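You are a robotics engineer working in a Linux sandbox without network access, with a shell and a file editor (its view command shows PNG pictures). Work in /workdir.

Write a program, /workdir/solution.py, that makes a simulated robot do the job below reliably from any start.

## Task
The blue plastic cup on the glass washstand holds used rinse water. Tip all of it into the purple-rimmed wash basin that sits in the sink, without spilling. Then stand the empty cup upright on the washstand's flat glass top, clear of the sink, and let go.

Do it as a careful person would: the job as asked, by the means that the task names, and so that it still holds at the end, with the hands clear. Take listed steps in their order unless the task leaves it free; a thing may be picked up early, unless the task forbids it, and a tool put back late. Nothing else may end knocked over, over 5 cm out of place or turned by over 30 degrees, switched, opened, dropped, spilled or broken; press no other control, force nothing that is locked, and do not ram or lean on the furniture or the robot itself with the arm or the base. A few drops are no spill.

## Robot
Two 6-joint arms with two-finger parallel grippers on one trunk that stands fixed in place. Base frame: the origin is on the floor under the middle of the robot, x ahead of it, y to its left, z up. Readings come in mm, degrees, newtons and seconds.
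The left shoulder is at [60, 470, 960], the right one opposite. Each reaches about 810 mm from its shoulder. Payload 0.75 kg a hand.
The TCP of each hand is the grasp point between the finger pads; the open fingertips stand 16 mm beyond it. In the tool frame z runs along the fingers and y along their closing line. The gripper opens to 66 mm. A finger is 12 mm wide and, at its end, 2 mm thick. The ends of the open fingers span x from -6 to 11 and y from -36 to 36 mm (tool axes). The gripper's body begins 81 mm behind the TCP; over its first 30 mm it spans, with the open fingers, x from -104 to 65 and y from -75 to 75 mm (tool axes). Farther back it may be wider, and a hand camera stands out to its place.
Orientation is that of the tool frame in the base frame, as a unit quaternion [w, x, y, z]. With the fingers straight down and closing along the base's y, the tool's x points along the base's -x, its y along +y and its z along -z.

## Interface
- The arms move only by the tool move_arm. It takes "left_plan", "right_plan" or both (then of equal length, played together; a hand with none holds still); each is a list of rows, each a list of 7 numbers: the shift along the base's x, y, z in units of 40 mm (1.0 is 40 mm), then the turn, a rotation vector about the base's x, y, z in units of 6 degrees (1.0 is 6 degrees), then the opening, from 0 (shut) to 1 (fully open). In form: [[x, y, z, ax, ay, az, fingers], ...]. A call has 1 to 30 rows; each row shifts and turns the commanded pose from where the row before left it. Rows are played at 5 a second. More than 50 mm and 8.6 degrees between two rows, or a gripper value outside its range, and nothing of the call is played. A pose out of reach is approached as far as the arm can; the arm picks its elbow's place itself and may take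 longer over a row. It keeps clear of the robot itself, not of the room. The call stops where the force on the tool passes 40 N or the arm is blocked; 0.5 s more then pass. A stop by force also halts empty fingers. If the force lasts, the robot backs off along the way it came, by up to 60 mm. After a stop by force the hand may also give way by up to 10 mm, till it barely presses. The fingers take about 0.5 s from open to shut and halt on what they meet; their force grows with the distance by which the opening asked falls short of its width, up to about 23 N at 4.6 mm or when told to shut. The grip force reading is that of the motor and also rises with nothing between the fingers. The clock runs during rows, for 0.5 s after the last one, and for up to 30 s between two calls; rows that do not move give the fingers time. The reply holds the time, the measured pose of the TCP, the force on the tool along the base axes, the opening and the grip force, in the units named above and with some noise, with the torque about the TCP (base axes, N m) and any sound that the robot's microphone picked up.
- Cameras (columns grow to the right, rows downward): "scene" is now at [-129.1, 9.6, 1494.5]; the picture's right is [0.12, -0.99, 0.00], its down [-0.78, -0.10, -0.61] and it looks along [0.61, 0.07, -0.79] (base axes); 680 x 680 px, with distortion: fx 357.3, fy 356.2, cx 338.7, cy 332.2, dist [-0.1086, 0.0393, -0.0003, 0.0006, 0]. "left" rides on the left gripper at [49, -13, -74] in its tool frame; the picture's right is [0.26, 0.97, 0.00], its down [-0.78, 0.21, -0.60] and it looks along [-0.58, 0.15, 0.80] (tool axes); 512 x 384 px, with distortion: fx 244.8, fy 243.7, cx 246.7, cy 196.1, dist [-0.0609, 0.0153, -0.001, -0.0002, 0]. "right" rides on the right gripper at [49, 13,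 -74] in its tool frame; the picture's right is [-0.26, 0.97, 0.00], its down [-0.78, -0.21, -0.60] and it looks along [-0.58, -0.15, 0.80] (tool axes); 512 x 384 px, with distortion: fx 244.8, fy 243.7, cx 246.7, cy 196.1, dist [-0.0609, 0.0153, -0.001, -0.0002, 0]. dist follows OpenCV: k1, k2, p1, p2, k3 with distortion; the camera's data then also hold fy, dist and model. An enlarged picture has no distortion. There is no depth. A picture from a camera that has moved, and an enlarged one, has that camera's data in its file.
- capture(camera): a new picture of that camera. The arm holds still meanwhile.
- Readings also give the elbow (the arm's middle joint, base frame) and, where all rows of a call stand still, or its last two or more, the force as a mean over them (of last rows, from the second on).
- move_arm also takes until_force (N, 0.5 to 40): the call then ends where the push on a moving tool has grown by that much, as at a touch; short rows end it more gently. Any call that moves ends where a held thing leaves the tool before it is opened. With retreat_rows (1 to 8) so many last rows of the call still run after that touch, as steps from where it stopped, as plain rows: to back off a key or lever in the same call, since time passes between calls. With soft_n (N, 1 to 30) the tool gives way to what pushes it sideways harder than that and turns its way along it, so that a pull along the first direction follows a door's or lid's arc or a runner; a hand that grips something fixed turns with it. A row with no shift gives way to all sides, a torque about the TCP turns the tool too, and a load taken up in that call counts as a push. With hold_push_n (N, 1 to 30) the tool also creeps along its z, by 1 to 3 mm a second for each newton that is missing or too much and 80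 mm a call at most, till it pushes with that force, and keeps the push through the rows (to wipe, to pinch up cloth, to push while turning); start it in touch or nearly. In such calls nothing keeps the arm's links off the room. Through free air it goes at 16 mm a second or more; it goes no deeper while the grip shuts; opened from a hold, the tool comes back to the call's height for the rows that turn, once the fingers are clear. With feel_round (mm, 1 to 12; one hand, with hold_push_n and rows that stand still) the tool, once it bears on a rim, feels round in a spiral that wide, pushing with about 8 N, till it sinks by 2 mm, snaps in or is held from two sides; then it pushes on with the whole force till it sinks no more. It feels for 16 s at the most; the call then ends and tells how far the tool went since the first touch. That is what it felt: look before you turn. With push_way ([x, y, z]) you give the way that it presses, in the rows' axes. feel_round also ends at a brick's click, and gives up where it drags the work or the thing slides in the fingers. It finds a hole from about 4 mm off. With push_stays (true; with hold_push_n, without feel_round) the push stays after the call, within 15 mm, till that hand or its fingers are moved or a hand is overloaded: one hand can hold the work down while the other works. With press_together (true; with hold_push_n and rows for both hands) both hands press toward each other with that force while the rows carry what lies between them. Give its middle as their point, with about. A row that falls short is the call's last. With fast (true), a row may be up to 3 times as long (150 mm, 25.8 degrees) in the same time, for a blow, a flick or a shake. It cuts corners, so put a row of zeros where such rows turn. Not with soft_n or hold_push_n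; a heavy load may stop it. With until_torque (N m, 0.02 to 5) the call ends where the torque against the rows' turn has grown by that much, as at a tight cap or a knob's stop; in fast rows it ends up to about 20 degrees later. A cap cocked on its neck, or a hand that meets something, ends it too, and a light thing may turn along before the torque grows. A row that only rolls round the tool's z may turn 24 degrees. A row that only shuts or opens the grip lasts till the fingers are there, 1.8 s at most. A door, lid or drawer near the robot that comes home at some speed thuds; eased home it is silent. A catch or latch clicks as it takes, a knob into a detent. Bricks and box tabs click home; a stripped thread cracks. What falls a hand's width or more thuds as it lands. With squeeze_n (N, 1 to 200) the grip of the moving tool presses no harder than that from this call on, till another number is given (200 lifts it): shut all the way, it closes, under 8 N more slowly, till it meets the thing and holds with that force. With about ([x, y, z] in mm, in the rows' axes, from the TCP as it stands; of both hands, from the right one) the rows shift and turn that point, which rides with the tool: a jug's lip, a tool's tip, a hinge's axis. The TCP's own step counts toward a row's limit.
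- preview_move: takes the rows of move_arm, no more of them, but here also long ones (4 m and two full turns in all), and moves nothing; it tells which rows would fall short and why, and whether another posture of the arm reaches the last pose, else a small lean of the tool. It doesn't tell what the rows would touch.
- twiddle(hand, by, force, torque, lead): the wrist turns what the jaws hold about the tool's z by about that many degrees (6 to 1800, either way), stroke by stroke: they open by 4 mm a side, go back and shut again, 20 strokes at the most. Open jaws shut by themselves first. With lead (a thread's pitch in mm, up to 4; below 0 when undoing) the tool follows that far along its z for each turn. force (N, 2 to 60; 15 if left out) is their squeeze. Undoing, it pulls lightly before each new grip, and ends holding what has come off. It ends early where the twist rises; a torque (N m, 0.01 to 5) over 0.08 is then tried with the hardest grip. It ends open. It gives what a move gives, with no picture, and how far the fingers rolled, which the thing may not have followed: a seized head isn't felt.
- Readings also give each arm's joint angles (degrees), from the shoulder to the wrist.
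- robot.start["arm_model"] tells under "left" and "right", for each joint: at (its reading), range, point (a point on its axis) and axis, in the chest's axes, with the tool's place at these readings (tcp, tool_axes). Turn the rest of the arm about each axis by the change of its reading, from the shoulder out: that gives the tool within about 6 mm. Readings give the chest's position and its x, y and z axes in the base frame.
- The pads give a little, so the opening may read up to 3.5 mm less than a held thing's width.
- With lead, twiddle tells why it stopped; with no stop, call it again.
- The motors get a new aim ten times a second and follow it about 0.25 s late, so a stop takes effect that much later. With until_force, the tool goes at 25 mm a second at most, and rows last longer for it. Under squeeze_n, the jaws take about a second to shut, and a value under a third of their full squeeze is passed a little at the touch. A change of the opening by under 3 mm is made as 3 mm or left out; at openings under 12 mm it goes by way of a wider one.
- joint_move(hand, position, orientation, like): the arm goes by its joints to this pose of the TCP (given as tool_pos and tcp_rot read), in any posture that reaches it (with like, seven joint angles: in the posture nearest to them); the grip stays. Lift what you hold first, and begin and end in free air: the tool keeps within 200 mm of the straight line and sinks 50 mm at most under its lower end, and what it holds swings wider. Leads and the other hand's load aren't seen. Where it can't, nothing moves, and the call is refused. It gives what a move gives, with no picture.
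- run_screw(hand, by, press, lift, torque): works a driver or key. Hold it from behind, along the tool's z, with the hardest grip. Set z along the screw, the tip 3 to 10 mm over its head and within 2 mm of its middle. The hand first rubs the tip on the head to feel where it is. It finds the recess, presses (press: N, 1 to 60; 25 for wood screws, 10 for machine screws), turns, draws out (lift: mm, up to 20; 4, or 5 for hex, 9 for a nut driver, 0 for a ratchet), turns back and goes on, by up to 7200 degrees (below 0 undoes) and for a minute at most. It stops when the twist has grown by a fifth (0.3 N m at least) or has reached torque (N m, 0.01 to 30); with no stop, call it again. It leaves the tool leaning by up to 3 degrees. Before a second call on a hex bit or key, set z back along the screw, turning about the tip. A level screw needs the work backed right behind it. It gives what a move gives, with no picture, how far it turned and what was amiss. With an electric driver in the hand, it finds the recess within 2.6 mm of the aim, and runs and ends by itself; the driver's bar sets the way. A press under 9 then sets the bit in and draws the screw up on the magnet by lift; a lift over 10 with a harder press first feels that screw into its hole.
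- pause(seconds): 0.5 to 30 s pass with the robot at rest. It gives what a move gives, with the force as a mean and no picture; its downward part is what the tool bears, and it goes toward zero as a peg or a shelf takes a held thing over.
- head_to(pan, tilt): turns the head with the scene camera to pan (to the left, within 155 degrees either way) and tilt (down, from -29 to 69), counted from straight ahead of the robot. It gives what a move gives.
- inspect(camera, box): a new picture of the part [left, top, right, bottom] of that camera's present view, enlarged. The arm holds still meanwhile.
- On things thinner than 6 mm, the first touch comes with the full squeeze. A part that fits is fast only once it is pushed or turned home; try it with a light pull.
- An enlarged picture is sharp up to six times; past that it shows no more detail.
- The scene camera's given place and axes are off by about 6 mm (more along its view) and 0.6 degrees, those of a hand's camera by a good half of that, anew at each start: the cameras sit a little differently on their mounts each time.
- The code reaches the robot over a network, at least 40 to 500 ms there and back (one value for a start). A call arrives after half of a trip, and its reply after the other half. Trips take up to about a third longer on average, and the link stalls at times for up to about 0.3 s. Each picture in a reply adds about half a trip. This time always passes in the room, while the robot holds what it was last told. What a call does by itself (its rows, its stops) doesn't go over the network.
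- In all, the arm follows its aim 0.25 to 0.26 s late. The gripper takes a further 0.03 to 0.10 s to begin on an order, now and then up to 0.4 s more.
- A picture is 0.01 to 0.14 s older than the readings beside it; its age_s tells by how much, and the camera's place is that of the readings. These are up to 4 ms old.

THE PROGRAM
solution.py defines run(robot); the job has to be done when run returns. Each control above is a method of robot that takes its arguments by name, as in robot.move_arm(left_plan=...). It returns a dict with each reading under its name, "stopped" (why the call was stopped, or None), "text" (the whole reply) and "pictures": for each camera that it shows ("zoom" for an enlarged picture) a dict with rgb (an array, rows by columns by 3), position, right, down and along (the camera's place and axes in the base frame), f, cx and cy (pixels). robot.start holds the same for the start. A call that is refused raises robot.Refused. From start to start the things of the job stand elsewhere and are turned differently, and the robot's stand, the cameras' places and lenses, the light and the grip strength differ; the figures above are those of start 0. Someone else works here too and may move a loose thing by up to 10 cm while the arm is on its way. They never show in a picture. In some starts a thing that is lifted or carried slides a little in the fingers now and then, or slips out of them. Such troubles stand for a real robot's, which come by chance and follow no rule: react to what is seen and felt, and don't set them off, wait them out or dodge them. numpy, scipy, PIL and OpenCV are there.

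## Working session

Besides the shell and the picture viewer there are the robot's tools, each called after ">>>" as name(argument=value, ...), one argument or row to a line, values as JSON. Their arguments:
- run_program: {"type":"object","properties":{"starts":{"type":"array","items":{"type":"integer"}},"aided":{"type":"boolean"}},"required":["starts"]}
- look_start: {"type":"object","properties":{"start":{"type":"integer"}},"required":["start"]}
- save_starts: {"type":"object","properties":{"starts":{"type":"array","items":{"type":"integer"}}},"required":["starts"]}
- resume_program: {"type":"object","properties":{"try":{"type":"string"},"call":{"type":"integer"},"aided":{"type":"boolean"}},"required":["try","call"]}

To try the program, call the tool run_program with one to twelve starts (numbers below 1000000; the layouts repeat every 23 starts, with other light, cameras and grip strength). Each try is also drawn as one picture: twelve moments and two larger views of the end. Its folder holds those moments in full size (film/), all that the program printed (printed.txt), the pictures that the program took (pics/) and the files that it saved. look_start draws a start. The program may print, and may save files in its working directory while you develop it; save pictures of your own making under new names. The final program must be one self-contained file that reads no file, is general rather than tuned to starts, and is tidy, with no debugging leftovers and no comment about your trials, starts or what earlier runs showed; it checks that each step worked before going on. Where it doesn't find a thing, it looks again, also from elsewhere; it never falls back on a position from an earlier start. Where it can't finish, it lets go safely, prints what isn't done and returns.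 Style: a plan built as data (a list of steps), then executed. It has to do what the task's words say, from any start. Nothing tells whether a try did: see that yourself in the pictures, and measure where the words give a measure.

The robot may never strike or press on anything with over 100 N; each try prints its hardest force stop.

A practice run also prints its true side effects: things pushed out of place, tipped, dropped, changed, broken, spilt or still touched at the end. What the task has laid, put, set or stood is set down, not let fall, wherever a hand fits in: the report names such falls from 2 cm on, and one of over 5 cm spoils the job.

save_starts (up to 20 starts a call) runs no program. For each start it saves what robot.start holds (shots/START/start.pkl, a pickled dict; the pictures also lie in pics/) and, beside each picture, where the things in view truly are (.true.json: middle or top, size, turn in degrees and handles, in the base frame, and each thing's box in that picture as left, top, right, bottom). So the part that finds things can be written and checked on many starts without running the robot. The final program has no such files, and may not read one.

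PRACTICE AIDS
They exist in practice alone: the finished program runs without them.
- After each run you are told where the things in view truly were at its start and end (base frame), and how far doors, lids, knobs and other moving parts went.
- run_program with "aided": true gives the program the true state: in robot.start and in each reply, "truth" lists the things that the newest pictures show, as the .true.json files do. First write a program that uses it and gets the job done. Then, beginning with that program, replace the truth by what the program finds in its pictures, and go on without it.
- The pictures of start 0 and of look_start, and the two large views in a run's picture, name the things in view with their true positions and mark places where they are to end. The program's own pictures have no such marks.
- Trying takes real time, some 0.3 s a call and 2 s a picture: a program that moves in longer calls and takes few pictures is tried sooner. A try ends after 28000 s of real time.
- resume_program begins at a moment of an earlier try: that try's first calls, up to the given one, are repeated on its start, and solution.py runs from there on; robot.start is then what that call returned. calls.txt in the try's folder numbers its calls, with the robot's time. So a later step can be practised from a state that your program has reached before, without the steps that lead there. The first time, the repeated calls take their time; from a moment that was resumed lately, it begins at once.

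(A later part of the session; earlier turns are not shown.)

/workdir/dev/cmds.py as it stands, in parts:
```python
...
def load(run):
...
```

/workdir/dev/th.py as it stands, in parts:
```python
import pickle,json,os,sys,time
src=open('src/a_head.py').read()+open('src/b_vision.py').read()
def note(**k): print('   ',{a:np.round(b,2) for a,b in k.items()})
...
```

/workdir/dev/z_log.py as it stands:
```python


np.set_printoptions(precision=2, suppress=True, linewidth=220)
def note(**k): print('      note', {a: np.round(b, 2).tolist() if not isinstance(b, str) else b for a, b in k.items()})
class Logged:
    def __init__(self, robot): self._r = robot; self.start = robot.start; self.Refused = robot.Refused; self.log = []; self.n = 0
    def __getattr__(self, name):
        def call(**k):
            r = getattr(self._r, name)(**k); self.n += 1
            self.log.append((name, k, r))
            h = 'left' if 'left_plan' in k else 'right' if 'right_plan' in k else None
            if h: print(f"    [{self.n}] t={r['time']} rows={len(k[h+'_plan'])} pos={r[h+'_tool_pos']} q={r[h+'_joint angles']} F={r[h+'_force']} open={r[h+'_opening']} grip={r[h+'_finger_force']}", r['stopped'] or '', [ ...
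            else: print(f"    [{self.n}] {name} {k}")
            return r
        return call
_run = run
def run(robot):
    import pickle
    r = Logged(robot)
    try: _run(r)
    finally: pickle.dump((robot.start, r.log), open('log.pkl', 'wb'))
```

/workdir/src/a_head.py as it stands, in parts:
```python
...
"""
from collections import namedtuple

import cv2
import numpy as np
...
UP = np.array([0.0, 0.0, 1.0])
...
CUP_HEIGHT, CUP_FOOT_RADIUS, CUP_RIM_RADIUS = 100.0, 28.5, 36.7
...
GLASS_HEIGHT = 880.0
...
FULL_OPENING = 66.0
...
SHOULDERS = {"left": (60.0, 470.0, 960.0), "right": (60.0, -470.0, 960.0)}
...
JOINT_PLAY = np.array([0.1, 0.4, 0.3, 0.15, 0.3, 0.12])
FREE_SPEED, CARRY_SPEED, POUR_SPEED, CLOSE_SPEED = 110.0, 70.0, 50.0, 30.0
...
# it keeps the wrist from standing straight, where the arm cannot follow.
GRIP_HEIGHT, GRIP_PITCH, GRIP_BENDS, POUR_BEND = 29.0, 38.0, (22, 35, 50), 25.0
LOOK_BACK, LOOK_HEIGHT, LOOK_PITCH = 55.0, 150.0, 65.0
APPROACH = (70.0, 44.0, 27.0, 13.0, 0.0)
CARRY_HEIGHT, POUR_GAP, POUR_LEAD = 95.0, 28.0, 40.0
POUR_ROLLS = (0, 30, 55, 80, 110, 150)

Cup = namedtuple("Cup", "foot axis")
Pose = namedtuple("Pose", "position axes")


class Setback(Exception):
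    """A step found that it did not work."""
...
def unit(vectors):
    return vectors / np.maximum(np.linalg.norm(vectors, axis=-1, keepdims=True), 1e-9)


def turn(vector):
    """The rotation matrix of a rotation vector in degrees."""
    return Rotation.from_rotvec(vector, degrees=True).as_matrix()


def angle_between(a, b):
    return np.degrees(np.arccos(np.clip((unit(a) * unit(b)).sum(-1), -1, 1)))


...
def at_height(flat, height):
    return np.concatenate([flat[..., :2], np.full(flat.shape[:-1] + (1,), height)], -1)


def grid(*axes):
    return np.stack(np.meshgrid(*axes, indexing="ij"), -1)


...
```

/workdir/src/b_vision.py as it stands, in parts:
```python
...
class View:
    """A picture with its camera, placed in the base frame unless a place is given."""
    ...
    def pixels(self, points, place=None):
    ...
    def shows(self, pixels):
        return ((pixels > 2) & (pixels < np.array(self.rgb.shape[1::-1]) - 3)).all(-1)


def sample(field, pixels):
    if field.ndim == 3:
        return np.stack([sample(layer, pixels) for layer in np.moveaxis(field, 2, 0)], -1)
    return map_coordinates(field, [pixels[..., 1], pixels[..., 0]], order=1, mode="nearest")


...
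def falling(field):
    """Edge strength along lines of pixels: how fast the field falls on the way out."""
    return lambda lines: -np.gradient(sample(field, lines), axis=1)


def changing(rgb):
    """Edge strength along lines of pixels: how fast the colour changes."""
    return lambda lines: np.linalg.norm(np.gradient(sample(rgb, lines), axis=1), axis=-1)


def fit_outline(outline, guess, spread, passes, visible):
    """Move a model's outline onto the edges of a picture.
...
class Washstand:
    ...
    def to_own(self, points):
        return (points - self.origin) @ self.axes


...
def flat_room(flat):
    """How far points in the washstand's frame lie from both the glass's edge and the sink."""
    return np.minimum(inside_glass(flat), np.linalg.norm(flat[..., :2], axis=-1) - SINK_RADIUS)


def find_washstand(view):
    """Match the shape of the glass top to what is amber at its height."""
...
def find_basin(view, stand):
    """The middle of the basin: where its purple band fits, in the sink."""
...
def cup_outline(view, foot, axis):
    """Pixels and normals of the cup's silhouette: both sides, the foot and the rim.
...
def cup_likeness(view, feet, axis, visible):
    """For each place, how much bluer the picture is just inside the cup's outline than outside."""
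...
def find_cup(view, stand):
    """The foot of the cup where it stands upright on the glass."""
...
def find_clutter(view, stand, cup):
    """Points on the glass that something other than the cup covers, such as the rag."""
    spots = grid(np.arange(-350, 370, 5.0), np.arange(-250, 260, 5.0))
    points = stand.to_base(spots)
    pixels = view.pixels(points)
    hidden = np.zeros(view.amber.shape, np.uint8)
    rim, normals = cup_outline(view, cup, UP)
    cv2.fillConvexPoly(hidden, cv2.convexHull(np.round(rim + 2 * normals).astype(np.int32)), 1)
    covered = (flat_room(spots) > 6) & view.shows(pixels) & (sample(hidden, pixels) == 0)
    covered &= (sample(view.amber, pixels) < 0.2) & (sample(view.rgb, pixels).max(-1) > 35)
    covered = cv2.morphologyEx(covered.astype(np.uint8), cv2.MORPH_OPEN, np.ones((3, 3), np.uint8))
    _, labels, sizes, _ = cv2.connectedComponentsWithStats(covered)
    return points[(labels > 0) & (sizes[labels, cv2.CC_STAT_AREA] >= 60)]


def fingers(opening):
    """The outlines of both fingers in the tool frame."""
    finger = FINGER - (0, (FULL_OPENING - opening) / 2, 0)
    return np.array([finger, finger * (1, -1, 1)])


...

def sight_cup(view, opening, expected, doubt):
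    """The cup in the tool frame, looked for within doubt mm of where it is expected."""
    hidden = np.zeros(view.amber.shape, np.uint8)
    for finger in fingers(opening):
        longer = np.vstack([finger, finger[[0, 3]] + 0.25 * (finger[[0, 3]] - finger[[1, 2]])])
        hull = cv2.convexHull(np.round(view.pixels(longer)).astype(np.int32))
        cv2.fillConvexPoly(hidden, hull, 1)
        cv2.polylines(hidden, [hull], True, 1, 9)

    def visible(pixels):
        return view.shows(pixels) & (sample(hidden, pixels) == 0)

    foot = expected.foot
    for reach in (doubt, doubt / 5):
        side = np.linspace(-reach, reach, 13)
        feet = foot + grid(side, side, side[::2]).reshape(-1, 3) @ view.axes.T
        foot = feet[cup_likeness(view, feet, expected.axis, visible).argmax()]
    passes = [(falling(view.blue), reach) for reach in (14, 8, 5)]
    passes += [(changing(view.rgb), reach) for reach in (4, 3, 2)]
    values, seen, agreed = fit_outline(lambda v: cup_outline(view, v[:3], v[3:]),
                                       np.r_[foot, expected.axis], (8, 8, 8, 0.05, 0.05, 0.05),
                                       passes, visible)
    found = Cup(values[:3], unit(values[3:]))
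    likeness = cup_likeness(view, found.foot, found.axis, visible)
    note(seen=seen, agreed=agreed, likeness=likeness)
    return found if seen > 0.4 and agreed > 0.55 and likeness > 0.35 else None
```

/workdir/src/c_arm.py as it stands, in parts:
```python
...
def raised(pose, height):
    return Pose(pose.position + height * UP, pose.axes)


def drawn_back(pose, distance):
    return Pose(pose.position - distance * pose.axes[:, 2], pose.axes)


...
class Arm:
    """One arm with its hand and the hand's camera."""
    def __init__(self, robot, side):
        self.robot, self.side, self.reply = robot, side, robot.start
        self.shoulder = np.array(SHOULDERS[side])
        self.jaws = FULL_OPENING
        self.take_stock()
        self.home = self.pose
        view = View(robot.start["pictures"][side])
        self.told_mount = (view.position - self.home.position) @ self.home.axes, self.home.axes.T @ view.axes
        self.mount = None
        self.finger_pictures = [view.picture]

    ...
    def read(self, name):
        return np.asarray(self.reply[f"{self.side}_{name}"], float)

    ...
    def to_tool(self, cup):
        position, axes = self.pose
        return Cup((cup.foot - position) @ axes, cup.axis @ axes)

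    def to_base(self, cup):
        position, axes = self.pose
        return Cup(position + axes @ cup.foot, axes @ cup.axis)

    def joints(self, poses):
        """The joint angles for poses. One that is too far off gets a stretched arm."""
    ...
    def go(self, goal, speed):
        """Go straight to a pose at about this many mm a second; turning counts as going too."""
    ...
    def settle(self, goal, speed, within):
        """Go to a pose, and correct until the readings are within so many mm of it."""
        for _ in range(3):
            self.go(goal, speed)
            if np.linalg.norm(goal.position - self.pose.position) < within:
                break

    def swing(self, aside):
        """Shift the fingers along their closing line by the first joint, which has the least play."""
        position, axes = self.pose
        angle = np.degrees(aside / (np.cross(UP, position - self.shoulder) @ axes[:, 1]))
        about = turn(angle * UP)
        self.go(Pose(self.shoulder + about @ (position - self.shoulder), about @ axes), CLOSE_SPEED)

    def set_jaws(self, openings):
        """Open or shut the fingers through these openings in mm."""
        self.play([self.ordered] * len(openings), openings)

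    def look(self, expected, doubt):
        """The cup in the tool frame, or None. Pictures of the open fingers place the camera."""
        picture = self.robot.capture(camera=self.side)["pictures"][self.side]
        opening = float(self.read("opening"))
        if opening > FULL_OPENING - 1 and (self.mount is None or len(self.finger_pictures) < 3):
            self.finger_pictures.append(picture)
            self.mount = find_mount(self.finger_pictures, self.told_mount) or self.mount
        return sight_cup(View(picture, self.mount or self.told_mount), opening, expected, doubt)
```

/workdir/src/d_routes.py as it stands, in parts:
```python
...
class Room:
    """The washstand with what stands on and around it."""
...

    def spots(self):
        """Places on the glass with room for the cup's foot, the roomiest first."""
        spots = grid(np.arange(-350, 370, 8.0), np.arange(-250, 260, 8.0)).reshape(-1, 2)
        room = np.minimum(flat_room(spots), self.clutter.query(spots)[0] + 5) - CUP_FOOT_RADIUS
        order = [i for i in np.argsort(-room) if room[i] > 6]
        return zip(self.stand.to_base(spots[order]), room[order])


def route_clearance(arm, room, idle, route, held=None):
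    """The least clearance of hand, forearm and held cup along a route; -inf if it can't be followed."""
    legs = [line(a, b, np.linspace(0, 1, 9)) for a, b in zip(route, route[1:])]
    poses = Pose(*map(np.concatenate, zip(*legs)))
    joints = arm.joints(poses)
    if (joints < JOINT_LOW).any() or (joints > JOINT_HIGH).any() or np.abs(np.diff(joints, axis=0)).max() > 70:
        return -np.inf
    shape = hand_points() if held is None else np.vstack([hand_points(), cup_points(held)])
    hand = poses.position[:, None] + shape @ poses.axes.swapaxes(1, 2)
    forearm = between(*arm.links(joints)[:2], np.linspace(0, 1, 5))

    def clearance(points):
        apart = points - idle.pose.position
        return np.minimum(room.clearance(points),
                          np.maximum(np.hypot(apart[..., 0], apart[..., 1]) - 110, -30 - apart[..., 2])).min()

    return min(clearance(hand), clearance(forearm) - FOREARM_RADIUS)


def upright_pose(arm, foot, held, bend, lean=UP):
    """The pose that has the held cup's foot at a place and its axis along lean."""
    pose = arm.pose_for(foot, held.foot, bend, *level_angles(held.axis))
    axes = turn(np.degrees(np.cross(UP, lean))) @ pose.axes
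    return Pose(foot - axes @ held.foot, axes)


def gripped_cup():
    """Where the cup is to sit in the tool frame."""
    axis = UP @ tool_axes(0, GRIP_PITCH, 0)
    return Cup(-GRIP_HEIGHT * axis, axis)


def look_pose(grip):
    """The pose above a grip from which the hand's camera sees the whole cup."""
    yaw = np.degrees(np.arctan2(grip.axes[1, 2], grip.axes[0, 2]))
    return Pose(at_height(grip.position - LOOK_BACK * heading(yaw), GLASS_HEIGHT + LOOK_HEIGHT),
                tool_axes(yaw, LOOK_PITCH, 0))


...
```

```bash
cd /workdir; python3 - <<'EOF'
s=open('src/a_head.py').read()
s=s.replace("GRIP_HEIGHT, GRIP_PITCH, GRIP_BENDS, POUR_BEND = 29.0, 38.0, (22, 35, 50), 25.0","GRIP_HEIGHT, GRIP_PITCH, GRIP_BENDS = 29.0, 38.0, (-22, 22, -35, 35, -50, 50)")
s=s.replace("CARRY_HEIGHT, POUR_GAP, POUR_LEAD = 95.0, 28.0, 40.0\nPOUR_ROLLS = (0, 30, 55, 80, 110, 150)",
"CARRY_HEIGHTS = (70.0, 120.0, 170.0)\nPOUR_BEND, POUR_GAP, POUR_LEAD, POUR_ROLLS = 25.0, 28.0, 40.0, (0, 30, 55, 80, 110, 150)\nAMPLE_CLEARANCE, LEAST_CLEARANCE = 22.0, 2.0\nATTEMPTS = 7")
s=s.replace('Pose = namedtuple("Pose", "position axes")','Pose = namedtuple("Pose", "position axes")\nStep = namedtuple("Step", "text action")')
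s=s.replace("from collections import namedtuple\n","from collections import namedtuple\nfrom functools import partial\n")
open('src/a_head.py','w').write(s)
s=open('src/b_vision.py').read()
a=s.index("def sight_cup"); 
s=s[:a]+'''def sight_cup(view, opening, guesses, doubt):
    """The cup in the tool frame, looked for within doubt mm of any of the guesses."""
    hidden = np.zeros(view.amber.shape, np.uint8)
    for finger in fingers(opening):
        longer = np.vstack([finger, finger[[0, 3]] + 0.25 * (finger[[0, 3]] - finger[[1, 2]])])
        hull = cv2.convexHull(np.round(view.pixels(longer)).astype(np.int32))
        cv2.fillConvexPoly(hidden, hull, 1)
        cv2.polylines(hidden, [hull], True, 1, 9)

    def visible(pixels):
        return view.shows(pixels) & (sample(hidden, pixels) == 0)

    def search(foot, axis):
        for reach in (doubt, doubt / 5):
            side = np.linspace(-reach, reach, 13)
            feet = foot + grid(side, side, side[::2]).reshape(-1, 3) @ view.axes.T
            scores = cup_likeness(view, feet, axis, visible)
            foot = feet[scores.argmax()]
        return scores.max(), *foot, *axis

    _, *guess = max(search(*cup) for cup in guesses)
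    passes = [(falling(view.blue), reach) for reach in (14, 8, 5)]
    passes += [(changing(view.rgb), reach) for reach in (4, 3, 2)]
    values, seen, agreed = fit_outline(lambda v: cup_outline(view, v[:3], v[3:]), guess,
                                       (8, 8, 8, 0.05, 0.05, 0.05), passes, visible)
    found = Cup(values[:3], unit(values[3:]))
    likeness = cup_likeness(view, *found, visible)
    note(seen=seen, agreed=agreed, likeness=likeness, foot=found.foot, axis=found.axis)
    return found if seen > 0.3 and agreed > 0.6 and likeness > 0.35 else None
'''
open('src/b_vision.py','w').write(s)
s=open('src/c_arm.py').read()
s=s.replace("def look(self, expected, doubt):","def look(self, guesses, doubt):").replace("opening, expected, doubt)","opening, guesses, doubt)")
open('src/c_arm.py','w').write(s)
s=open('src/d_routes.py').read()
a=s.index("    def spots"); b=s.index("def route_clearance")
s=s[:a]+'''    def spots(self, near):
        """Places on the glass with room for the cup's foot; the roomy ones near a place come first."""
        spots = grid(np.arange(-350, 370, 8.0), np.arange(-250, 260, 8.0)).reshape(-1, 2)
        spare = np.minimum(flat_room(spots), self.clutter.query(spots)[0] + 5) - CUP_FOOT_RADIUS
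        feet, spare = self.stand.to_base(spots[spare > 6]), spare[spare > 6]
        merits = np.minimum(spare, 30) - 0.05 * np.linalg.norm(feet - near, axis=1)
        return [(feet[i], merits[i]) for i in np.argsort(-merits)]


'''+s[b:]
s+='''

def crossing(a, b, height):
    """The level way from above one pose to above another, the held cup so high over the glass."""
    level = max(a.position[2], b.position[2], GLASS_HEIGHT + GRIP_HEIGHT + height)
    return [Pose(at_height(pose.position, level), pose.axes) for pose in (a, b)]
'''
open('src/d_routes.py','w').write(s)
EOF
cat > src/e_job.py <<'EOF'


# --------------------------------------------------------------------------------------- job

class Job:
    """What is known and done so far, with one method for each step."""

    def __init__(self, robot):
        self.robot = robot
        self.arm, self.idle = (Arm(robot, side) for side in SHOULDERS)
        self.stand = self.room = None
        self.shift = np.zeros(3)  # from where the head camera sees things to where the hand finds them
        self.cup = None  # where the cup stands or last stood
        self.held = None  # where it sits in the hand
        self.bend = self.way = self.extra = 0
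        self.roll = 0
        self.around = False  # the open hand is down at the cup
        self.emptied = self.misplaced = False

    def plan(self):
        """The steps that are still to do."""
        fetch = [Step("find the cup and the basin", self.survey),
                 Step("bring a hand over the cup", self.reach),
                 Step("put the fingers round the cup", self.close_in),
                 Step("grip the cup", self.grip)]
        lift = [Step("lift the cup", self.lift)]
        pour = [Step("carry the cup over the basin", self.carry),
                *(Step("tip the cup", partial(self.tip, roll)) for roll in POUR_ROLLS[1:]),
                Step("let the cup drain", self.drain),
                Step("right the cup", self.right)]
        put = [Step("bring the cup over the glass", self.bring),
               Step("set the cup down", self.set_down),
               Step("let go of the cup", self.let_go),
               Step("take the hand away", self.withdraw)]
        check = [Step("see the cup stand clear of the sink", self.check)]
        if self.held:
            return lift + ([] if self.emptied else pour) + put + check
        if not self.emptied:
            return fetch + lift + pour + put + check
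        return (fetch + lift + put if self.misplaced else []) + check

    # Looking with the head camera.

    def scene(self):
        view = View(self.robot.capture(camera="scene")["pictures"]["scene"])
        view.position = view.position + self.shift
        return view

    def head_to(self, pan, tilt):
        self.robot.head_to(pan=float(np.clip(pan, -150, 150)), tilt=float(np.clip(tilt, 20, 68)))
        self.stand, self.shift = None, np.zeros(3)

    def make_way(self):
        """Take both hands back to where they began, and outward from there."""
        for arm, outward in zip((self.arm, self.idle), np.sign([self.arm.shoulder[1], self.idle.shoulder[1]])):
            position, axes = arm.home
            arm.go(Pose(np.array([220.0, 430.0 * outward, position[2]]), axes), FREE_SPEED)

    def survey(self):
        pan, tilt = self.robot.start["head pan, tilt"]
        changes = [self.make_way, *(partial(self.head_to, pan + aside, tilt + down)
                                    for aside, down in ((20, 0), (-20, 0), (0, -20), (65, 0), (-65, 0), (0, 0)))]
        for change in [None, None, *changes]:
            if change:
                change()
            view = self.scene()
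            stand = self.stand or find_washstand(view)
            if stand is None:
                continue
            basin, foot = find_basin(view, stand), find_cup(view, stand)
            if basin is not None and foot is not None:
                self.stand, self.cup = stand, Cup(foot, UP)
                self.room = Room(stand, basin, find_clutter(view, stand, self.cup))
                return
        raise Setback("no view shows the basin and the cup standing on the washstand")

    def review(self):
        """See again where the basin and the loose things are, with the cup in the hand."""
        view = self.scene()
        basin = find_basin(view, self.stand)
        self.room = Room(self.stand, self.room.basin if basin is None else basin,
                         find_clutter(view, self.stand, self.arm.to_base(self.held)))

    # Choosing ways.

    def merit(self, arm, route, held=None):
        idle = self.idle if arm is self.arm else self.arm
        clearance = route_clearance(arm, self.room, idle, route, held)
        return min(clearance, AMPLE_CLEARANCE) if clearance > LEAST_CLEARANCE else -np.inf

    def best_pour(self, arm, held):
        """Merit, way of rolling and extra height of the best pour."""
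        return max((self.merit(arm, [pour_pose(arm, self.room.basin, held, way, roll, extra)
                                     for roll in POUR_ROLLS], held) - extra / 10, way, extra)
                   for way in (-1, 1) for extra in (0, 40, 80))

    def best_grip(self, arm):
        """Merit and bend of the best grip, counting the pour that follows."""
        pour, way, _ = self.best_pour(arm, gripped_cup())
        merits = []
        for bend in GRIP_BENDS:
            grip = upright_pose(arm, self.cup.foot, gripped_cup(), bend)
            merit = self.merit(arm, [look_pose(grip), drawn_back(grip, APPROACH[0]), grip])
            merits.append((pour + merit - abs(bend) / 20 - 3 * (bend * way < 0), bend))
        return max(merits)

    def best_crossing(self, goal):
        """Merit and route of the best way for the held cup to above a pose."""
        routes = [crossing(self.arm.pose, goal, height) for height in CARRY_HEIGHTS]
        return max(((self.merit(self.arm, route, self.held) - rank, route) for rank, route in enumerate(routes)),
                   key=lambda option: option[0])

    def grip_pose(self):
        return upright_pose(self.arm, self.cup.foot, gripped_cup(), self.bend, self.cup.axis)

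    # Taking the cup.

    def reach(self):
        (merit, self.bend), other = self.best_grip(self.arm), self.best_grip(self.idle)
        if other[0] > merit + 5:
            if np.linalg.norm(self.arm.pose.position - self.arm.home.position) > 20:
                self.arm.go(self.arm.home, FREE_SPEED)
            self.arm, self.idle, (merit, self.bend) = self.idle, self.arm, other
        if merit == -np.inf:
            raise Setback("neither hand has a clear way to the cup and on to the basin")
        note(side=self.arm.side, bend=self.bend, merit=merit, cup=self.cup.foot, own=self.stand.to_own(self.cup.foot))
        self.arm.go(look_pose(self.grip_pose()), FREE_SPEED)
        seen = find_cup(self.scene(), self.stand)
        if seen is not None and np.linalg.norm(seen - self.cup.foot) > 10:
            raise Setback("the cup has been moved")
        found = self.arm.look([self.arm.to_tool(self.cup)], 45)
        if found is None:
            raise Setback("the hand's camera does not show the cup")
        foot = self.arm.to_base(found).foot
        shift = at_height(foot - self.cup.foot, 0.0)
        note(shift=shift)
        if np.linalg.norm(shift) > 40:
            raise Setback("the cup has been moved")
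        self.shift, self.cup = self.shift + shift, Cup(foot, UP)
        self.stand.origin = self.stand.origin + shift
        self.room.basin = self.room.basin + shift

    def track(self):
        """See the standing cup from the hand; returns where the fingers are to meet its axis."""
        found = self.arm.look([self.arm.to_tool(self.cup)], 15)
        if found is None or np.linalg.norm(self.arm.to_base(found).foot - self.cup.foot) > 18:
            raise Setback("the cup is no longer where it stood")
        self.cup = self.arm.to_base(found)
        return found.foot + GRIP_HEIGHT * found.axis

    def centre(self):
        """Bring the cup into the middle between the fingers."""
        for _ in range(3):
            middle = self.track()
            if abs(middle[1]) < 1.0:
                break
            self.arm.swing(middle[1])
        return middle

    def close_in(self):
        self.around = True
        self.arm.go(drawn_back(self.grip_pose(), APPROACH[0]), FREE_SPEED)
        self.track()
        for distance in APPROACH[1:]:
            self.arm.go(drawn_back(self.grip_pose(), distance), CLOSE_SPEED)
            middle = self.centre()
        for _ in range(2):
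            if np.linalg.norm(middle) > 3.5:
                self.arm.go(self.grip_pose(), CLOSE_SPEED)
                middle = self.centre()
        if np.linalg.norm(middle) > 7:
            raise Setback("the fingers are not round the cup")

    def grip(self):
        self.held = self.arm.to_tool(self.cup)
        self.arm.set_jaws([62, 59, 56, 53, 0, 0, 0])
        self.around = False
        self.watch()

    def watch(self):
        """See how the cup sits in the hand now."""
        if self.arm.read("opening") < 1.5 * CUP_FOOT_RADIUS:
            self.held = None
            raise Setback("the cup is not in the hand")
        pivots = [turn((0, angle, 0)) for angle in range(-48, 49, 8)]
        found = (self.arm.look([self.held], 8)
                 or self.arm.look([Cup(p @ self.held.foot, p @ self.held.axis) for p in pivots], 20))
        if found is None:
            raise Setback("the hand's camera does not show how the cup sits")
        self.held = found

    def lift(self):
        self.arm.go(crossing(self.arm.pose, self.arm.pose, CARRY_HEIGHTS[0])[0], CARRY_SPEED)
        self.watch()
        self.review()

    # Pouring.

    def pour_pose(self, roll):
        return pour_pose(self.arm, self.room.basin, self.held, self.way, roll, self.extra)

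    def cross(self, route):
        if route[0].position[2] > self.arm.pose.position[2] + 10:
            self.arm.go(route[0], CARRY_SPEED)
        self.arm.go(route[1], CARRY_SPEED)
        self.watch()

    def carry(self):
        merit, self.way, self.extra = self.best_pour(self.arm, self.held)
        way_there, route = self.best_crossing(self.pour_pose(0))
        note(pour=merit, way=self.way, extra=self.extra, cross=way_there, z=route[0].position[2], basin=self.room.basin)
        if merit + way_there == -np.inf:
            raise Setback("there is no clear way to pour")
        self.cross(route)

    def tip(self, roll):
        self.roll = roll
        self.arm.go(self.pour_pose(roll), POUR_SPEED)
        self.watch()
        note(cup=self.arm.to_base(self.held).axis, miss=self.pour_pose(roll).position - self.arm.pose.position)

    def drain(self):
        if angle_between(self.arm.to_base(self.held).axis, UP) < 105:
            self.arm.go(self.pour_pose(self.roll), POUR_SPEED)
        self.robot.pause(seconds=3)
        self.watch()
        if angle_between(self.arm.to_base(self.held).axis, UP) < 100:
            raise Setback("the cup is not tipped far enough to be empty")
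        self.emptied = True

    def right(self):
        for roll in [roll for roll in POUR_ROLLS[-2::-2] if roll < self.roll]:
            self.arm.go(self.pour_pose(roll), FREE_SPEED)
            self.roll = roll
        self.watch()

    # Putting the cup back.

    def bring(self):
        self.review()
        options = []
        for foot, roominess in self.room.spots(self.cup.foot)[::3]:
            if options and roominess + AMPLE_CLEARANCE < max(option[0] for option in options):
                break
            for bend in GRIP_BENDS:
                down = upright_pose(self.arm, foot, self.held, bend)
                merit = self.merit(self.arm, [raised(down, CARRY_HEIGHTS[0]), down,
                                              drawn_back(down, APPROACH[0]), look_pose(down)])
                options.append((roominess + merit - abs(bend - self.bend) / 15, *foot[:2], bend))
        merit, *place, bend = max(options, default=(-np.inf, 0, 0, 0))
        foot = np.r_[place, self.cup.foot[2]]
        way_there, route = self.best_crossing(upright_pose(self.arm, foot, self.held, bend, self.cup.axis))
        note(merit=merit, cross=way_there, bend=bend, foot=foot, own=self.stand.to_own(foot), tried=len(options))
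        if merit + way_there == -np.inf:
            raise Setback("there is no clear place for the cup on the glass")
        self.cup, self.bend = Cup(foot, self.cup.axis), bend
        self.cross(route)

    def standing_pose(self, height):
        return raised(upright_pose(self.arm, self.cup.foot, self.held, self.bend, self.cup.axis), height)

    def set_down(self):
        """Lower the cup in short steps until the hand no longer follows them."""
        self.arm.settle(self.standing_pose(28), CARRY_SPEED, 5)
        self.watch()
        self.arm.go(self.standing_pose(9), CLOSE_SPEED)
        step, unspent = 2.5, 0.0
        for _ in range(14):
            before = self.arm.pose
            self.arm.go(raised(before, -step), CLOSE_SPEED)
            sunk = before.position[2] - self.arm.pose.position[2]
            unspent = max(0.0, unspent + step - sunk - 0.5)
            note(above=self.arm.pose.position[2] - self.standing_pose(0).position[2], sunk=sunk, unspent=unspent)
            if unspent > 3:
                self.watch()
                return
        raise Setback("the cup does not meet the glass")

    def let_go(self):
        self.cup, self.held, self.around = self.arm.to_base(self.held), None, True
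        self.misplaced = False
        self.arm.set_jaws([*np.arange(self.arm.read("opening") - 5, FULL_OPENING, 3.1), *[FULL_OPENING] * 3])
        self.centre()

    def withdraw(self):
        pose = self.arm.pose
        self.arm.go(drawn_back(pose, APPROACH[2]), CLOSE_SPEED)
        self.arm.go(drawn_back(pose, APPROACH[0]), CARRY_SPEED)
        self.arm.go(look_pose(pose), FREE_SPEED)
        self.around = False

    def check(self):
        self.survey()
        spare = flat_room(self.stand.to_own(self.cup.foot)) - CUP_FOOT_RADIUS
        note(final=self.cup.foot, spare=spare)
        self.misplaced = spare < 5
        if self.misplaced:
            raise Setback("the cup stands too near the sink or the edge")

    # Setbacks.

    def recover(self):
        """Get back to where the plan can go on: the held cup upright, or the open hand in free air."""
        if self.held and self.arm.read("opening") < 1.5 * CUP_FOOT_RADIUS:
            self.held = None
        if self.held:
            if self.roll:
                self.right()
            return
        self.roll = 0
        self.arm.set_jaws([FULL_OPENING] * 4)
        if self.around or self.arm.pose.position[2] < GLASS_HEIGHT + LOOK_HEIGHT - 20:
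            self.withdraw()


def run(robot):
    job = Job(robot)
    steps = []
    for _ in range(ATTEMPTS):
        steps = steps + job.plan()
        try:
            while steps:
                steps[0].action()
                steps.pop(0)
            print("Done: the water is in the basin, and the empty cup stands on the glass.")
            return
        except (Setback, robot.Refused) as trouble:
            print(f"Could not {steps[0].text}: {trouble}.")
            steps = []
            job.recover()
EOF
cat > dev/build.sh <<'EOF'
cd /workdir; cat src/a_head.py src/b_vision.py src/c_arm.py src/d_routes.py src/e_job.py dev/z_log.py > solution.py; python3 -m py_compile solution.py
EOF
python3 - <<'EOF'
s=open('/workdir/src/b_vision.py').read()
s=s.replace("rim, normals = cup_outline(view, cup, UP)","rim, normals = cup_outline(view, *cup)")
open('/workdir/src/b_vision.py','w').write(s)
EOF
sh dev/build.sh
cat > dev/fake.py <<'EOF'
"""Dry run against an ideal robot with stubbed hand vision: catches coding errors and row limits."""
import pickle,sys,json
src=''.join(open('/workdir/src/'+f).read() for f in ('a_head.py','b_vision.py','c_arm.py','d_routes.py','e_job.py'))
V=len(sys.argv)<3
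def note(**k):
    if V: print('      note', {a: np.round(b, 1).tolist() if not isinstance(b, str) else b for a, b in k.items()})
exec(src)
np.set_printoptions(precision=1,suppress=True,linewidth=220)
class Fake:
    class Refused(Exception): pass
    def __init__(s,i):
        s.start=pickle.load(open(f'/workdir/shots/{i}/start.pkl','rb')); s.r=dict(s.start); s.r['stopped']=None; s.r['text']=''
        t={o['name']:o for o in json.load(open(f'/workdir/shots/{i}/pics/000_scene.true.json'))['things']}
        s.cup=Cup(at_height(np.array(t['plastic cup']['centre'],float),880.),UP); s.held=None; s.t=0; s.n=0
        s.cmd={h:Arm(s,h).pose for h in SHOULDERS}; s.j=[]
    def capture(s,camera): return s.start
    def pause(s,seconds): s.t+=seconds; return s.r
    def head_to(s,pan,tilt): return s.r
    def move_arm(s,**k):
        (h,rows),=k.items(); h=h[:-5]; p,A=s.cmd[h]; assert 1<=len(rows)<=30; s.t+=len(rows)/5+.7; s.n+=1
        for r in rows:
            r=np.array(r); assert np.linalg.norm(r[:3])*40<=50 and np.linalg.norm(r[3:6])*6<=8.6 and 0<=r[6]<=1,r
            p=p+40*r[:3]; A=turn(6*r[3:6])@A; s.j.append(Arm(s,h).joints(Pose(p,A)))
        s.cmd[h]=Pose(p,A); o=r[6]*66
        if s.held:
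            dz=880-(p+A@s.held.foot)[2]
            if dz>0: p=p+dz*UP
            s.cup=Cup(p+A@s.held.foot,A@s.held.axis)
        if o<60 and not s.held and np.linalg.norm(p-s.cup.foot)<40: s.held=Cup((s.cup.foot-p)@A,s.cup.axis@A)
        if o>62: s.held=None
        s.r={**s.r,h+'_tool_pos':p,h+'_tcp_rot':np.roll(Rotation.from_matrix(A).as_quat(),1),h+'_opening':60 if s.held else o}
        if V: print(f'[{s.n}] t={s.t:.0f} rows={len(rows)}',p,s.j[-1])
        return s.r
def look(self,guesses,doubt): return self.to_tool(self.robot.cup)
Arm.look=look
JOINT_PLAY*=0.01
for i in map(int,sys.argv[1:]):
    f=Fake(i); run(f); j=np.array(f.j); print(i,'t',round(f.t),'calls',f.n,'cup',f.cup.foot,'joints',j.min(0),j.max(0),'step',np.abs(np.diff(j,axis=0)).max(0))
EOF
python3 dev/fake.py 3 | cut -c1-200; python3 dev/fake.py $(seq 0 22) | cut -c1-200
```

```text
      note {'side': 'left', 'bend': 22, 'merit': 39.9, 'cup': [388.5, 378.8, 880.0], 'own': [-273.0, 125.3, 880.0]}
[1] t=3 rows=12 [ 333.6  382.1 1030. ] [-23.6 -28.5 126.4   9.8  58.8 -23.5]
      note {'shift': [-10.5, -7.8, 0.0]}
[2] t=6 rows=12 [323.1 376.3 952.1] [-36.5 -33.6 157.6  72.   25.2 -90.5]
[3] t=8 rows=8 [343.5 374.3 936.1] [ -32.4  -25.6  156.7   89.7   20.9 -107.1]
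[4] t=11 rows=7 [356.8 373.  925.6] [ -30.3  -20.4  155.7  103.    19.8 -119.7]
[5] t=12 rows=6 [367.8 372.  917. ] [ -28.8  -16.2  154.7  113.4   19.8 -129.6]
[6] t=14 rows=6 [378. 371. 909.] [ -27.5  -12.4  153.6  122.    20.4 -137.6]
[7] t=16 rows=7 [378. 371. 909.] [ -27.5  -12.4  153.6  122.    20.4 -137.6]
[8] t=19 rows=10 [378. 371. 979.] [-27.5 -25.5 146.5  62.9  19.4 -75.4]
      note {'pour': 22.0, 'way': -1, 'extra': 0, 'cross': 21.0, 'z': 1029.0, 'basin': [493.1, 105.2, 895.0]}
[9] t=22 rows=8 [ 378.  371. 1029.] [-27.5 -30.8 139.5  40.3  27.2 -51. ]
[10] t=27 rows=25 [ 493.1  105.2 1028.9] [-33.4  14.3  92.  -40.4  30.9  52.2]
[11] t=32 rows=19 [460.5  73.  970.1] [-37.7  17.6 101.3 -69.1  21.9  52.3]
      note {'cup': [0.3, 0.3, 0.9], 'miss': [0.0, -0.0, 0.0]}
[12] t=36 rows=17 [441.   46.4 972.4] [-40.8  18.3 101.7 -79.7  21.5  37.6]
      note {'cup': [0.5, 0.5, 0.7], 'miss': [-0.0, -0.0, 0.0]}
[13] t=40 rows=17 [433.4  23.6 970.7] [-42.8  20.5 100.5 -90.5  21.8  23. ]
      note {'cup': [0.5, 0.7, 0.4], 'miss': [-0.0, 0.0, -0.0]}
[14] t=45 rows=21 [444.7   5.3 970.7] [-43.1  24.1  96.9 -99.7  22.9   1.6]
      note {'cup': [0.4, 0.9, 0.0], 'miss': [0.0, 0.0, -0.0]}
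[15] t=51 rows=27 [ 491.7    5.  1002.1] [-39.9  26.9  88.8 -98.7  23.7 -41.4]
      note {'cup': [0.0, 0.9, -0.4], 'miss': [-0.0, -0.0, 0.0]}
[16] t=57 rows=14 [444.7   5.3 970.7] [-43.1  24.1  96.9 -99.7  22.9   1.6]
[17] t=62 rows=18 [441.   46.4 972.4] [-40.8  18.3 101.7 -79.7  21.5  37.6]
[18] t=66 rows=17 [493.1 105.2 961. ] [-33.4  19.1  98.8 -57.6  23.2  71.4]
      note {'merit': 32.6, 'cross': 21.0, 'bend': 22, 'foot': [338.7, 299.6, 880.0], 'own': [-254.0, 46.0, 880.0], 'tried': 24}
[19] t=68 rows=9 [ 493.1  105.2 1029.1] [-33.4  14.3  92.  -40.4  30.9  52.2]
[20] t=73 rows=22 [ 338.7  299.6 1028.9] [-41.8 -32.2 140.4  39.6  27.6 -50.2]
[21] t=76 rows=12 [338.7 299.6 937. ] [ -41.8  -19.9  152.3   97.5   17.3 -111.8]
[22] t=79 rows=8 [338.7 299.6 918. ] [ -41.8  -15.8  154.1  114.7   19.  -129.9]
[23] t=80 rows=4 [338.7 299.6 915.5] [ -41.8  -15.2  154.3  116.8   19.3 -132.1]
      note {'above': 6.5, 'sunk': 2.5, 'unspent': 0.0}
[24] t=82 rows=4 [338.7 299.6 913. ] [ -41.8  -14.6  154.5  118.8   19.7 -134.2]
      note {'above': 4.0, 'sunk': 2.5, 'unspent': 0.0}
[25] t=83 rows=4 [338.7 299.6 910.5] [ -41.8  -14.   154.7  120.7   20.1 -136.3]
      note {'above': 1.5, 'sunk': 2.5, 'unspent': 0.0}
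[26] t=85 rows=4 [338.7 299.6 909. ] [ -41.8  -13.4  154.9  122.5   20.5 -138.2]
      note {'above': 0.0, 'sunk': 1.5, 'unspent': 0.5}
[27] t=86 rows=4 [338.7 299.6 909. ] [ -41.8  -12.8  155.1  124.3   20.9 -140.1]
      note {'above': 0.0, 'sunk': -0.0, 'unspent': 2.5}
[28] t=88 rows=4 [338.7 299.6 909. ] [ -41.8  -12.1  155.2  126.    21.4 -142. ]
      note {'above': 0.0, 'sunk': -0.0, 'unspent': 4.5}
[29] t=90 rows=7 [338.7 299.6 909. ] [ -41.8  -12.1  155.2  126.    21.4 -142. ]
[30] t=92 rows=8 [318.7 306.8 919.7] [ -44.8  -20.4  157.4  107.2   20.3 -124.2]
[31] t=94 rows=7 [286.8 318.3 952.1] [-51.3 -35.4 158.6  70.2  25.9 -88.9]
[32] t=97 rows=12 [ 287.   318.2 1030. ] [-39.8 -31.4 128.4   9.6  59.8 -23.1]
      note {'final': [378.0, 371.0, 880.0], 'spare': 35.3}
Done: the water is in the basin, and the empty cup stands on the glass.
3 t 97 calls 32 cup [338.7 299.6 880. ] joints [ -51.3  -37.3   81.2  -99.7   15.7 -142. ] [-23.6  26.9 158.6 126.  114.2  71.4] step [ 1.8  3.6  6.3 11.4  7.6 12.2]
Done: the water is in the basin, and the empty cup stands on the glass.
0 t 94 calls 31 cup [294.3 261.6 880. ] joints [ -43.   -40.9   81.9 -125.7   14.9  -40.3] [  3.8  26.3 160.5   1.6 115.2 141.6] step [ 3.3  3.4  5.7 11.3  6.5 11.9]
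Could not see the cup stand clear of the sink: the cup stands too near the sink or the edge.
Could not bring a hand over the cup: the cup has been moved.
Could not bring a hand over the cup: the cup has been moved.
Could not bring a hand over the cup: the cup has been moved.
Could not bring a hand over the cup: the cup has been moved.
Could not bring a hand over the cup: the cup has been moved.
Could not bring a hand over the cup: the cup has been moved.
1 t 116 calls 44 cup [262.4 214.1 880. ] joints [ -71.5  -43.7   84.1 -120.2   16.  -142. ] [ -8.6  26.5 161.8 126.  105.4 135.8] step [ 7.3  3.6  4.8 11.   5.5 11.8]
Done: the water is in the basin, and the empty cup stands on the glass.
2 t 94 calls 31 cup [316.3 224.2 880. ] joints [ -43.3  -30.2   74.4 -125.5   16.9  -56.8] [ -8.1  35.2 154.2   1.3 105.6 141.4] step [ 2.4  3.3  4.2 12.3  5.4 12.9]
Done: the water is in the basin, and the empty cup stands on the glass.
3 t 97 calls 32 cup [338.7 299.6 880. ] joints [ -51.3  -37.3   81.2  -99.7   15.7 -142. ] [-23.6  26.9 158.6 126.  114.2  71.4] step [ 1.8  3.6  6.3 11.4  7.6 12.2]
Done: the water is in the basin, and the empty cup stands on the glass.
4 t 94 calls 31 cup [259.7 226.8 880. ] joints [ -43.1  -40.6   91.1 -125.7   16.3  -39.1] [ -4.7  25.6 160.4   0.2 106.8 141.6] step [ 1.8  3.4  4.3 11.5  5.1 12. ]
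Done: the water is in the basin, and the empty cup stands on the glass.
5 t 93 calls 31 cup [323.4 213.9 880. ] joints [ -38.5  -27.4   72.3 -124.8   17.2  -59. ] [-11.   36.3 152.2   0.  105.4 140.6] step [ 1.2  3.1  4.1 12.3  5.3 13. ]
Done: the water is in the basin, and the empty cup stands on the glass.
6 t 94 calls 31 cup [285.6 249.8 880. ] joints [ -43.3  -40.4   77.8 -125.7   15.7  -40.8] [ -1.   26.6 160.2   0.1 120.2 141.7] step [ 1.8  3.4  5.7 11.   7.2 11.7]
Done: the water is in the basin, and the empty cup stands on the glass.
7 t 97 calls 32 cup [405.5 -14.8 880. ] joints [ 19.6 -13.6  59.9 -79.4  16.1 -95.1] [ 61.9  33.8 135.6 123.8 107.   92.8] step [ 3.1  2.8  5.8 11.5  7.5 11.7]
Done: the water is in the basin, and the empty cup stands on the glass.
8 t 94 calls 31 cup [286.6 259.4 880. ] joints [ -42.9  -42.1   86.9 -125.5   16.3  -40.2] [ -4.7  26.2 161.1   0.  113.9 141.4] step [ 2.   3.4  4.8 11.1  5.7 12. ]
Done: the water is in the basin, and the empty cup stands on the glass.
9 t 94 calls 31 cup [258.7 221.7 880. ] joints [ -43.3  -41.5   90.2 -125.8   16.4  -40. ] [ -5.9  26.1 160.6   1.1 107.1 141.8] step [ 2.   3.3  4.2 11.5  5.2 12.1]
Done: the water is in the basin, and the empty cup stands on the glass.
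10 t 95 calls 31 cup [366.7 281.3 880. ] joints [ -56.4  -25.9   74.5 -117.1   16.7 -132.2] [-10.1  35.1 150.4 106.7 105.2 132.4] step [ 2.3  3.1  4.3 12.4  5.4 13.1]
Done: the water is in the basin, and the empty cup stands on the glass.
11 t 94 calls 31 cup [290.7 268.9 880. ] joints [ -43.2  -43.1   80.3 -125.3   16.6  -39.3] [ -6.1  25.7 161.6   1.2 113.5 141.1] step [ 2.2  3.5  5.2 11.5  5.9 12.3]
Could not see the cup stand clear of the sink: the cup stands too near the sink or the edge.
Could not bring a hand over the cup: the cup has been moved.
Could not bring a hand over the cup: the cup has been moved.
Could not bring a hand over the cup: the cup has been moved.
Could not bring a hand over the cup: the cup has been moved.
Could not bring a hand over the cup: the cup has been moved.
Could not bring a hand over the cup: the cup has been moved.
12 t 114 calls 44 cup [332.8 233.6 880. ] joints [ -38.2  -28.8   72.9 -125.2   17.2  -58.4] [ -3.6  36.  153.2   0.1 105.7 141.1] step [ 3.6  3.2  4.4 11.8  5.1 12.5]
Done: the water is in the basin, and the empty cup stands on the glass.
13 t 97 calls 32 cup [353.3 259.9 880. ] joints [ -52.4  -28.9   73.4  -85.6   15.9 -141.1] [-16.6  35.8 153.3 125.2 104.9  61.4] step [ 2.   3.3  5.8 12.7  7.3 13.3]
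Done: the water is in the basin, and the empty cup stands on the glass.
14 t 95 calls 31 cup [308.1 195.  880. ] joints [ -64.1  -27.9   73.4 -121.2   15.9 -140.4] [-15.6  35.7 152.5 124.6 105.4 136.8] step [ 1.9  3.2  4.2 12.2  5.2 12.8]
Done: the water is in the basin, and the empty cup stands on the glass.
15 t 94 calls 31 cup [254.1 215.9 880. ] joints [ -44.1  -39.2   90.  -125.9   16.8  -40.2] [ -7.8  26.2 159.6   0.5 105.7 141.8] step [ 2.   3.3  4.3 11.2  5.2 11.7]
Done: the water is in the basin, and the empty cup stands on the glass.
16 t 94 calls 31 cup [283. 253. 880.] joints [ -42.9  -41.6   88.7 -125.6   17.2  -40.7] [  0.1  26.5 160.8   0.5 105.7 141.5] step [ 2.4  3.4  4.2 10.3  5.1 11.6]
Done: the water is in the basin, and the empty cup stands on the glass.
17 t 96 calls 31 cup [296.  186.4 880. ] joints [ -66.5  -31.    74.2 -121.8   15.8 -140.5] [-17.3  35.3 154.7 124.7 105.7 137.4] step [ 2.1  3.2  4.2 12.2  5.2 12.8]
Done: the water is in the basin, and the empty cup stands on the glass.
18 t 94 calls 31 cup [290.5 267.9 880. ] joints [ -43.   -42.9   90.8 -125.3   16.5  -39.4] [ -5.2  25.7 161.5   1.1 106.  141.2] step [ 2.3  3.5  4.6 11.2  5.6 12.1]
Done: the water is in the basin, and the empty cup stands on the glass.
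19 t 94 calls 31 cup [260.7 216.5 880. ] joints [ -43.2  -38.9   82.4 -126.    16.6  -40.1] [ -6.7  26.1 159.6  -0.  111.1 141.9] step [ 1.8  3.3  4.7 11.3  5.2 11.8]
Done: the water is in the basin, and the empty cup stands on the glass.
20 t 94 calls 31 cup [284.9 232.9 880. ] joints [ -42.4  -40.5   81.5 -126.    15.   -42.7] [  3.   27.7 160.4   0.8 112.4 142. ] step [ 2.5  3.6  6.2 11.5  6.6 12. ]
Done: the water is in the basin, and the empty cup stands on the glass.
21 t 94 calls 31 cup [288.5 258.4 880. ] joints [ -43.1  -41.5   90.3 -125.6   16.8  -39.9] [ -7.1  26.  160.8   0.1 105.5 141.5] step [ 1.8  3.4  4.3 11.6  5.3 12.4]
Done: the water is in the basin, and the empty cup stands on the glass.
22 t 97 calls 32 cup [328.5 224.7 880. ] joints [ -59.   -28.2   73.9  -86.1   15.9 -140.9] [-27.6  35.5 152.8 125.  105.3  61.7] step [ 1.5  3.3  4.2 12.7  7.5 13.3]
```

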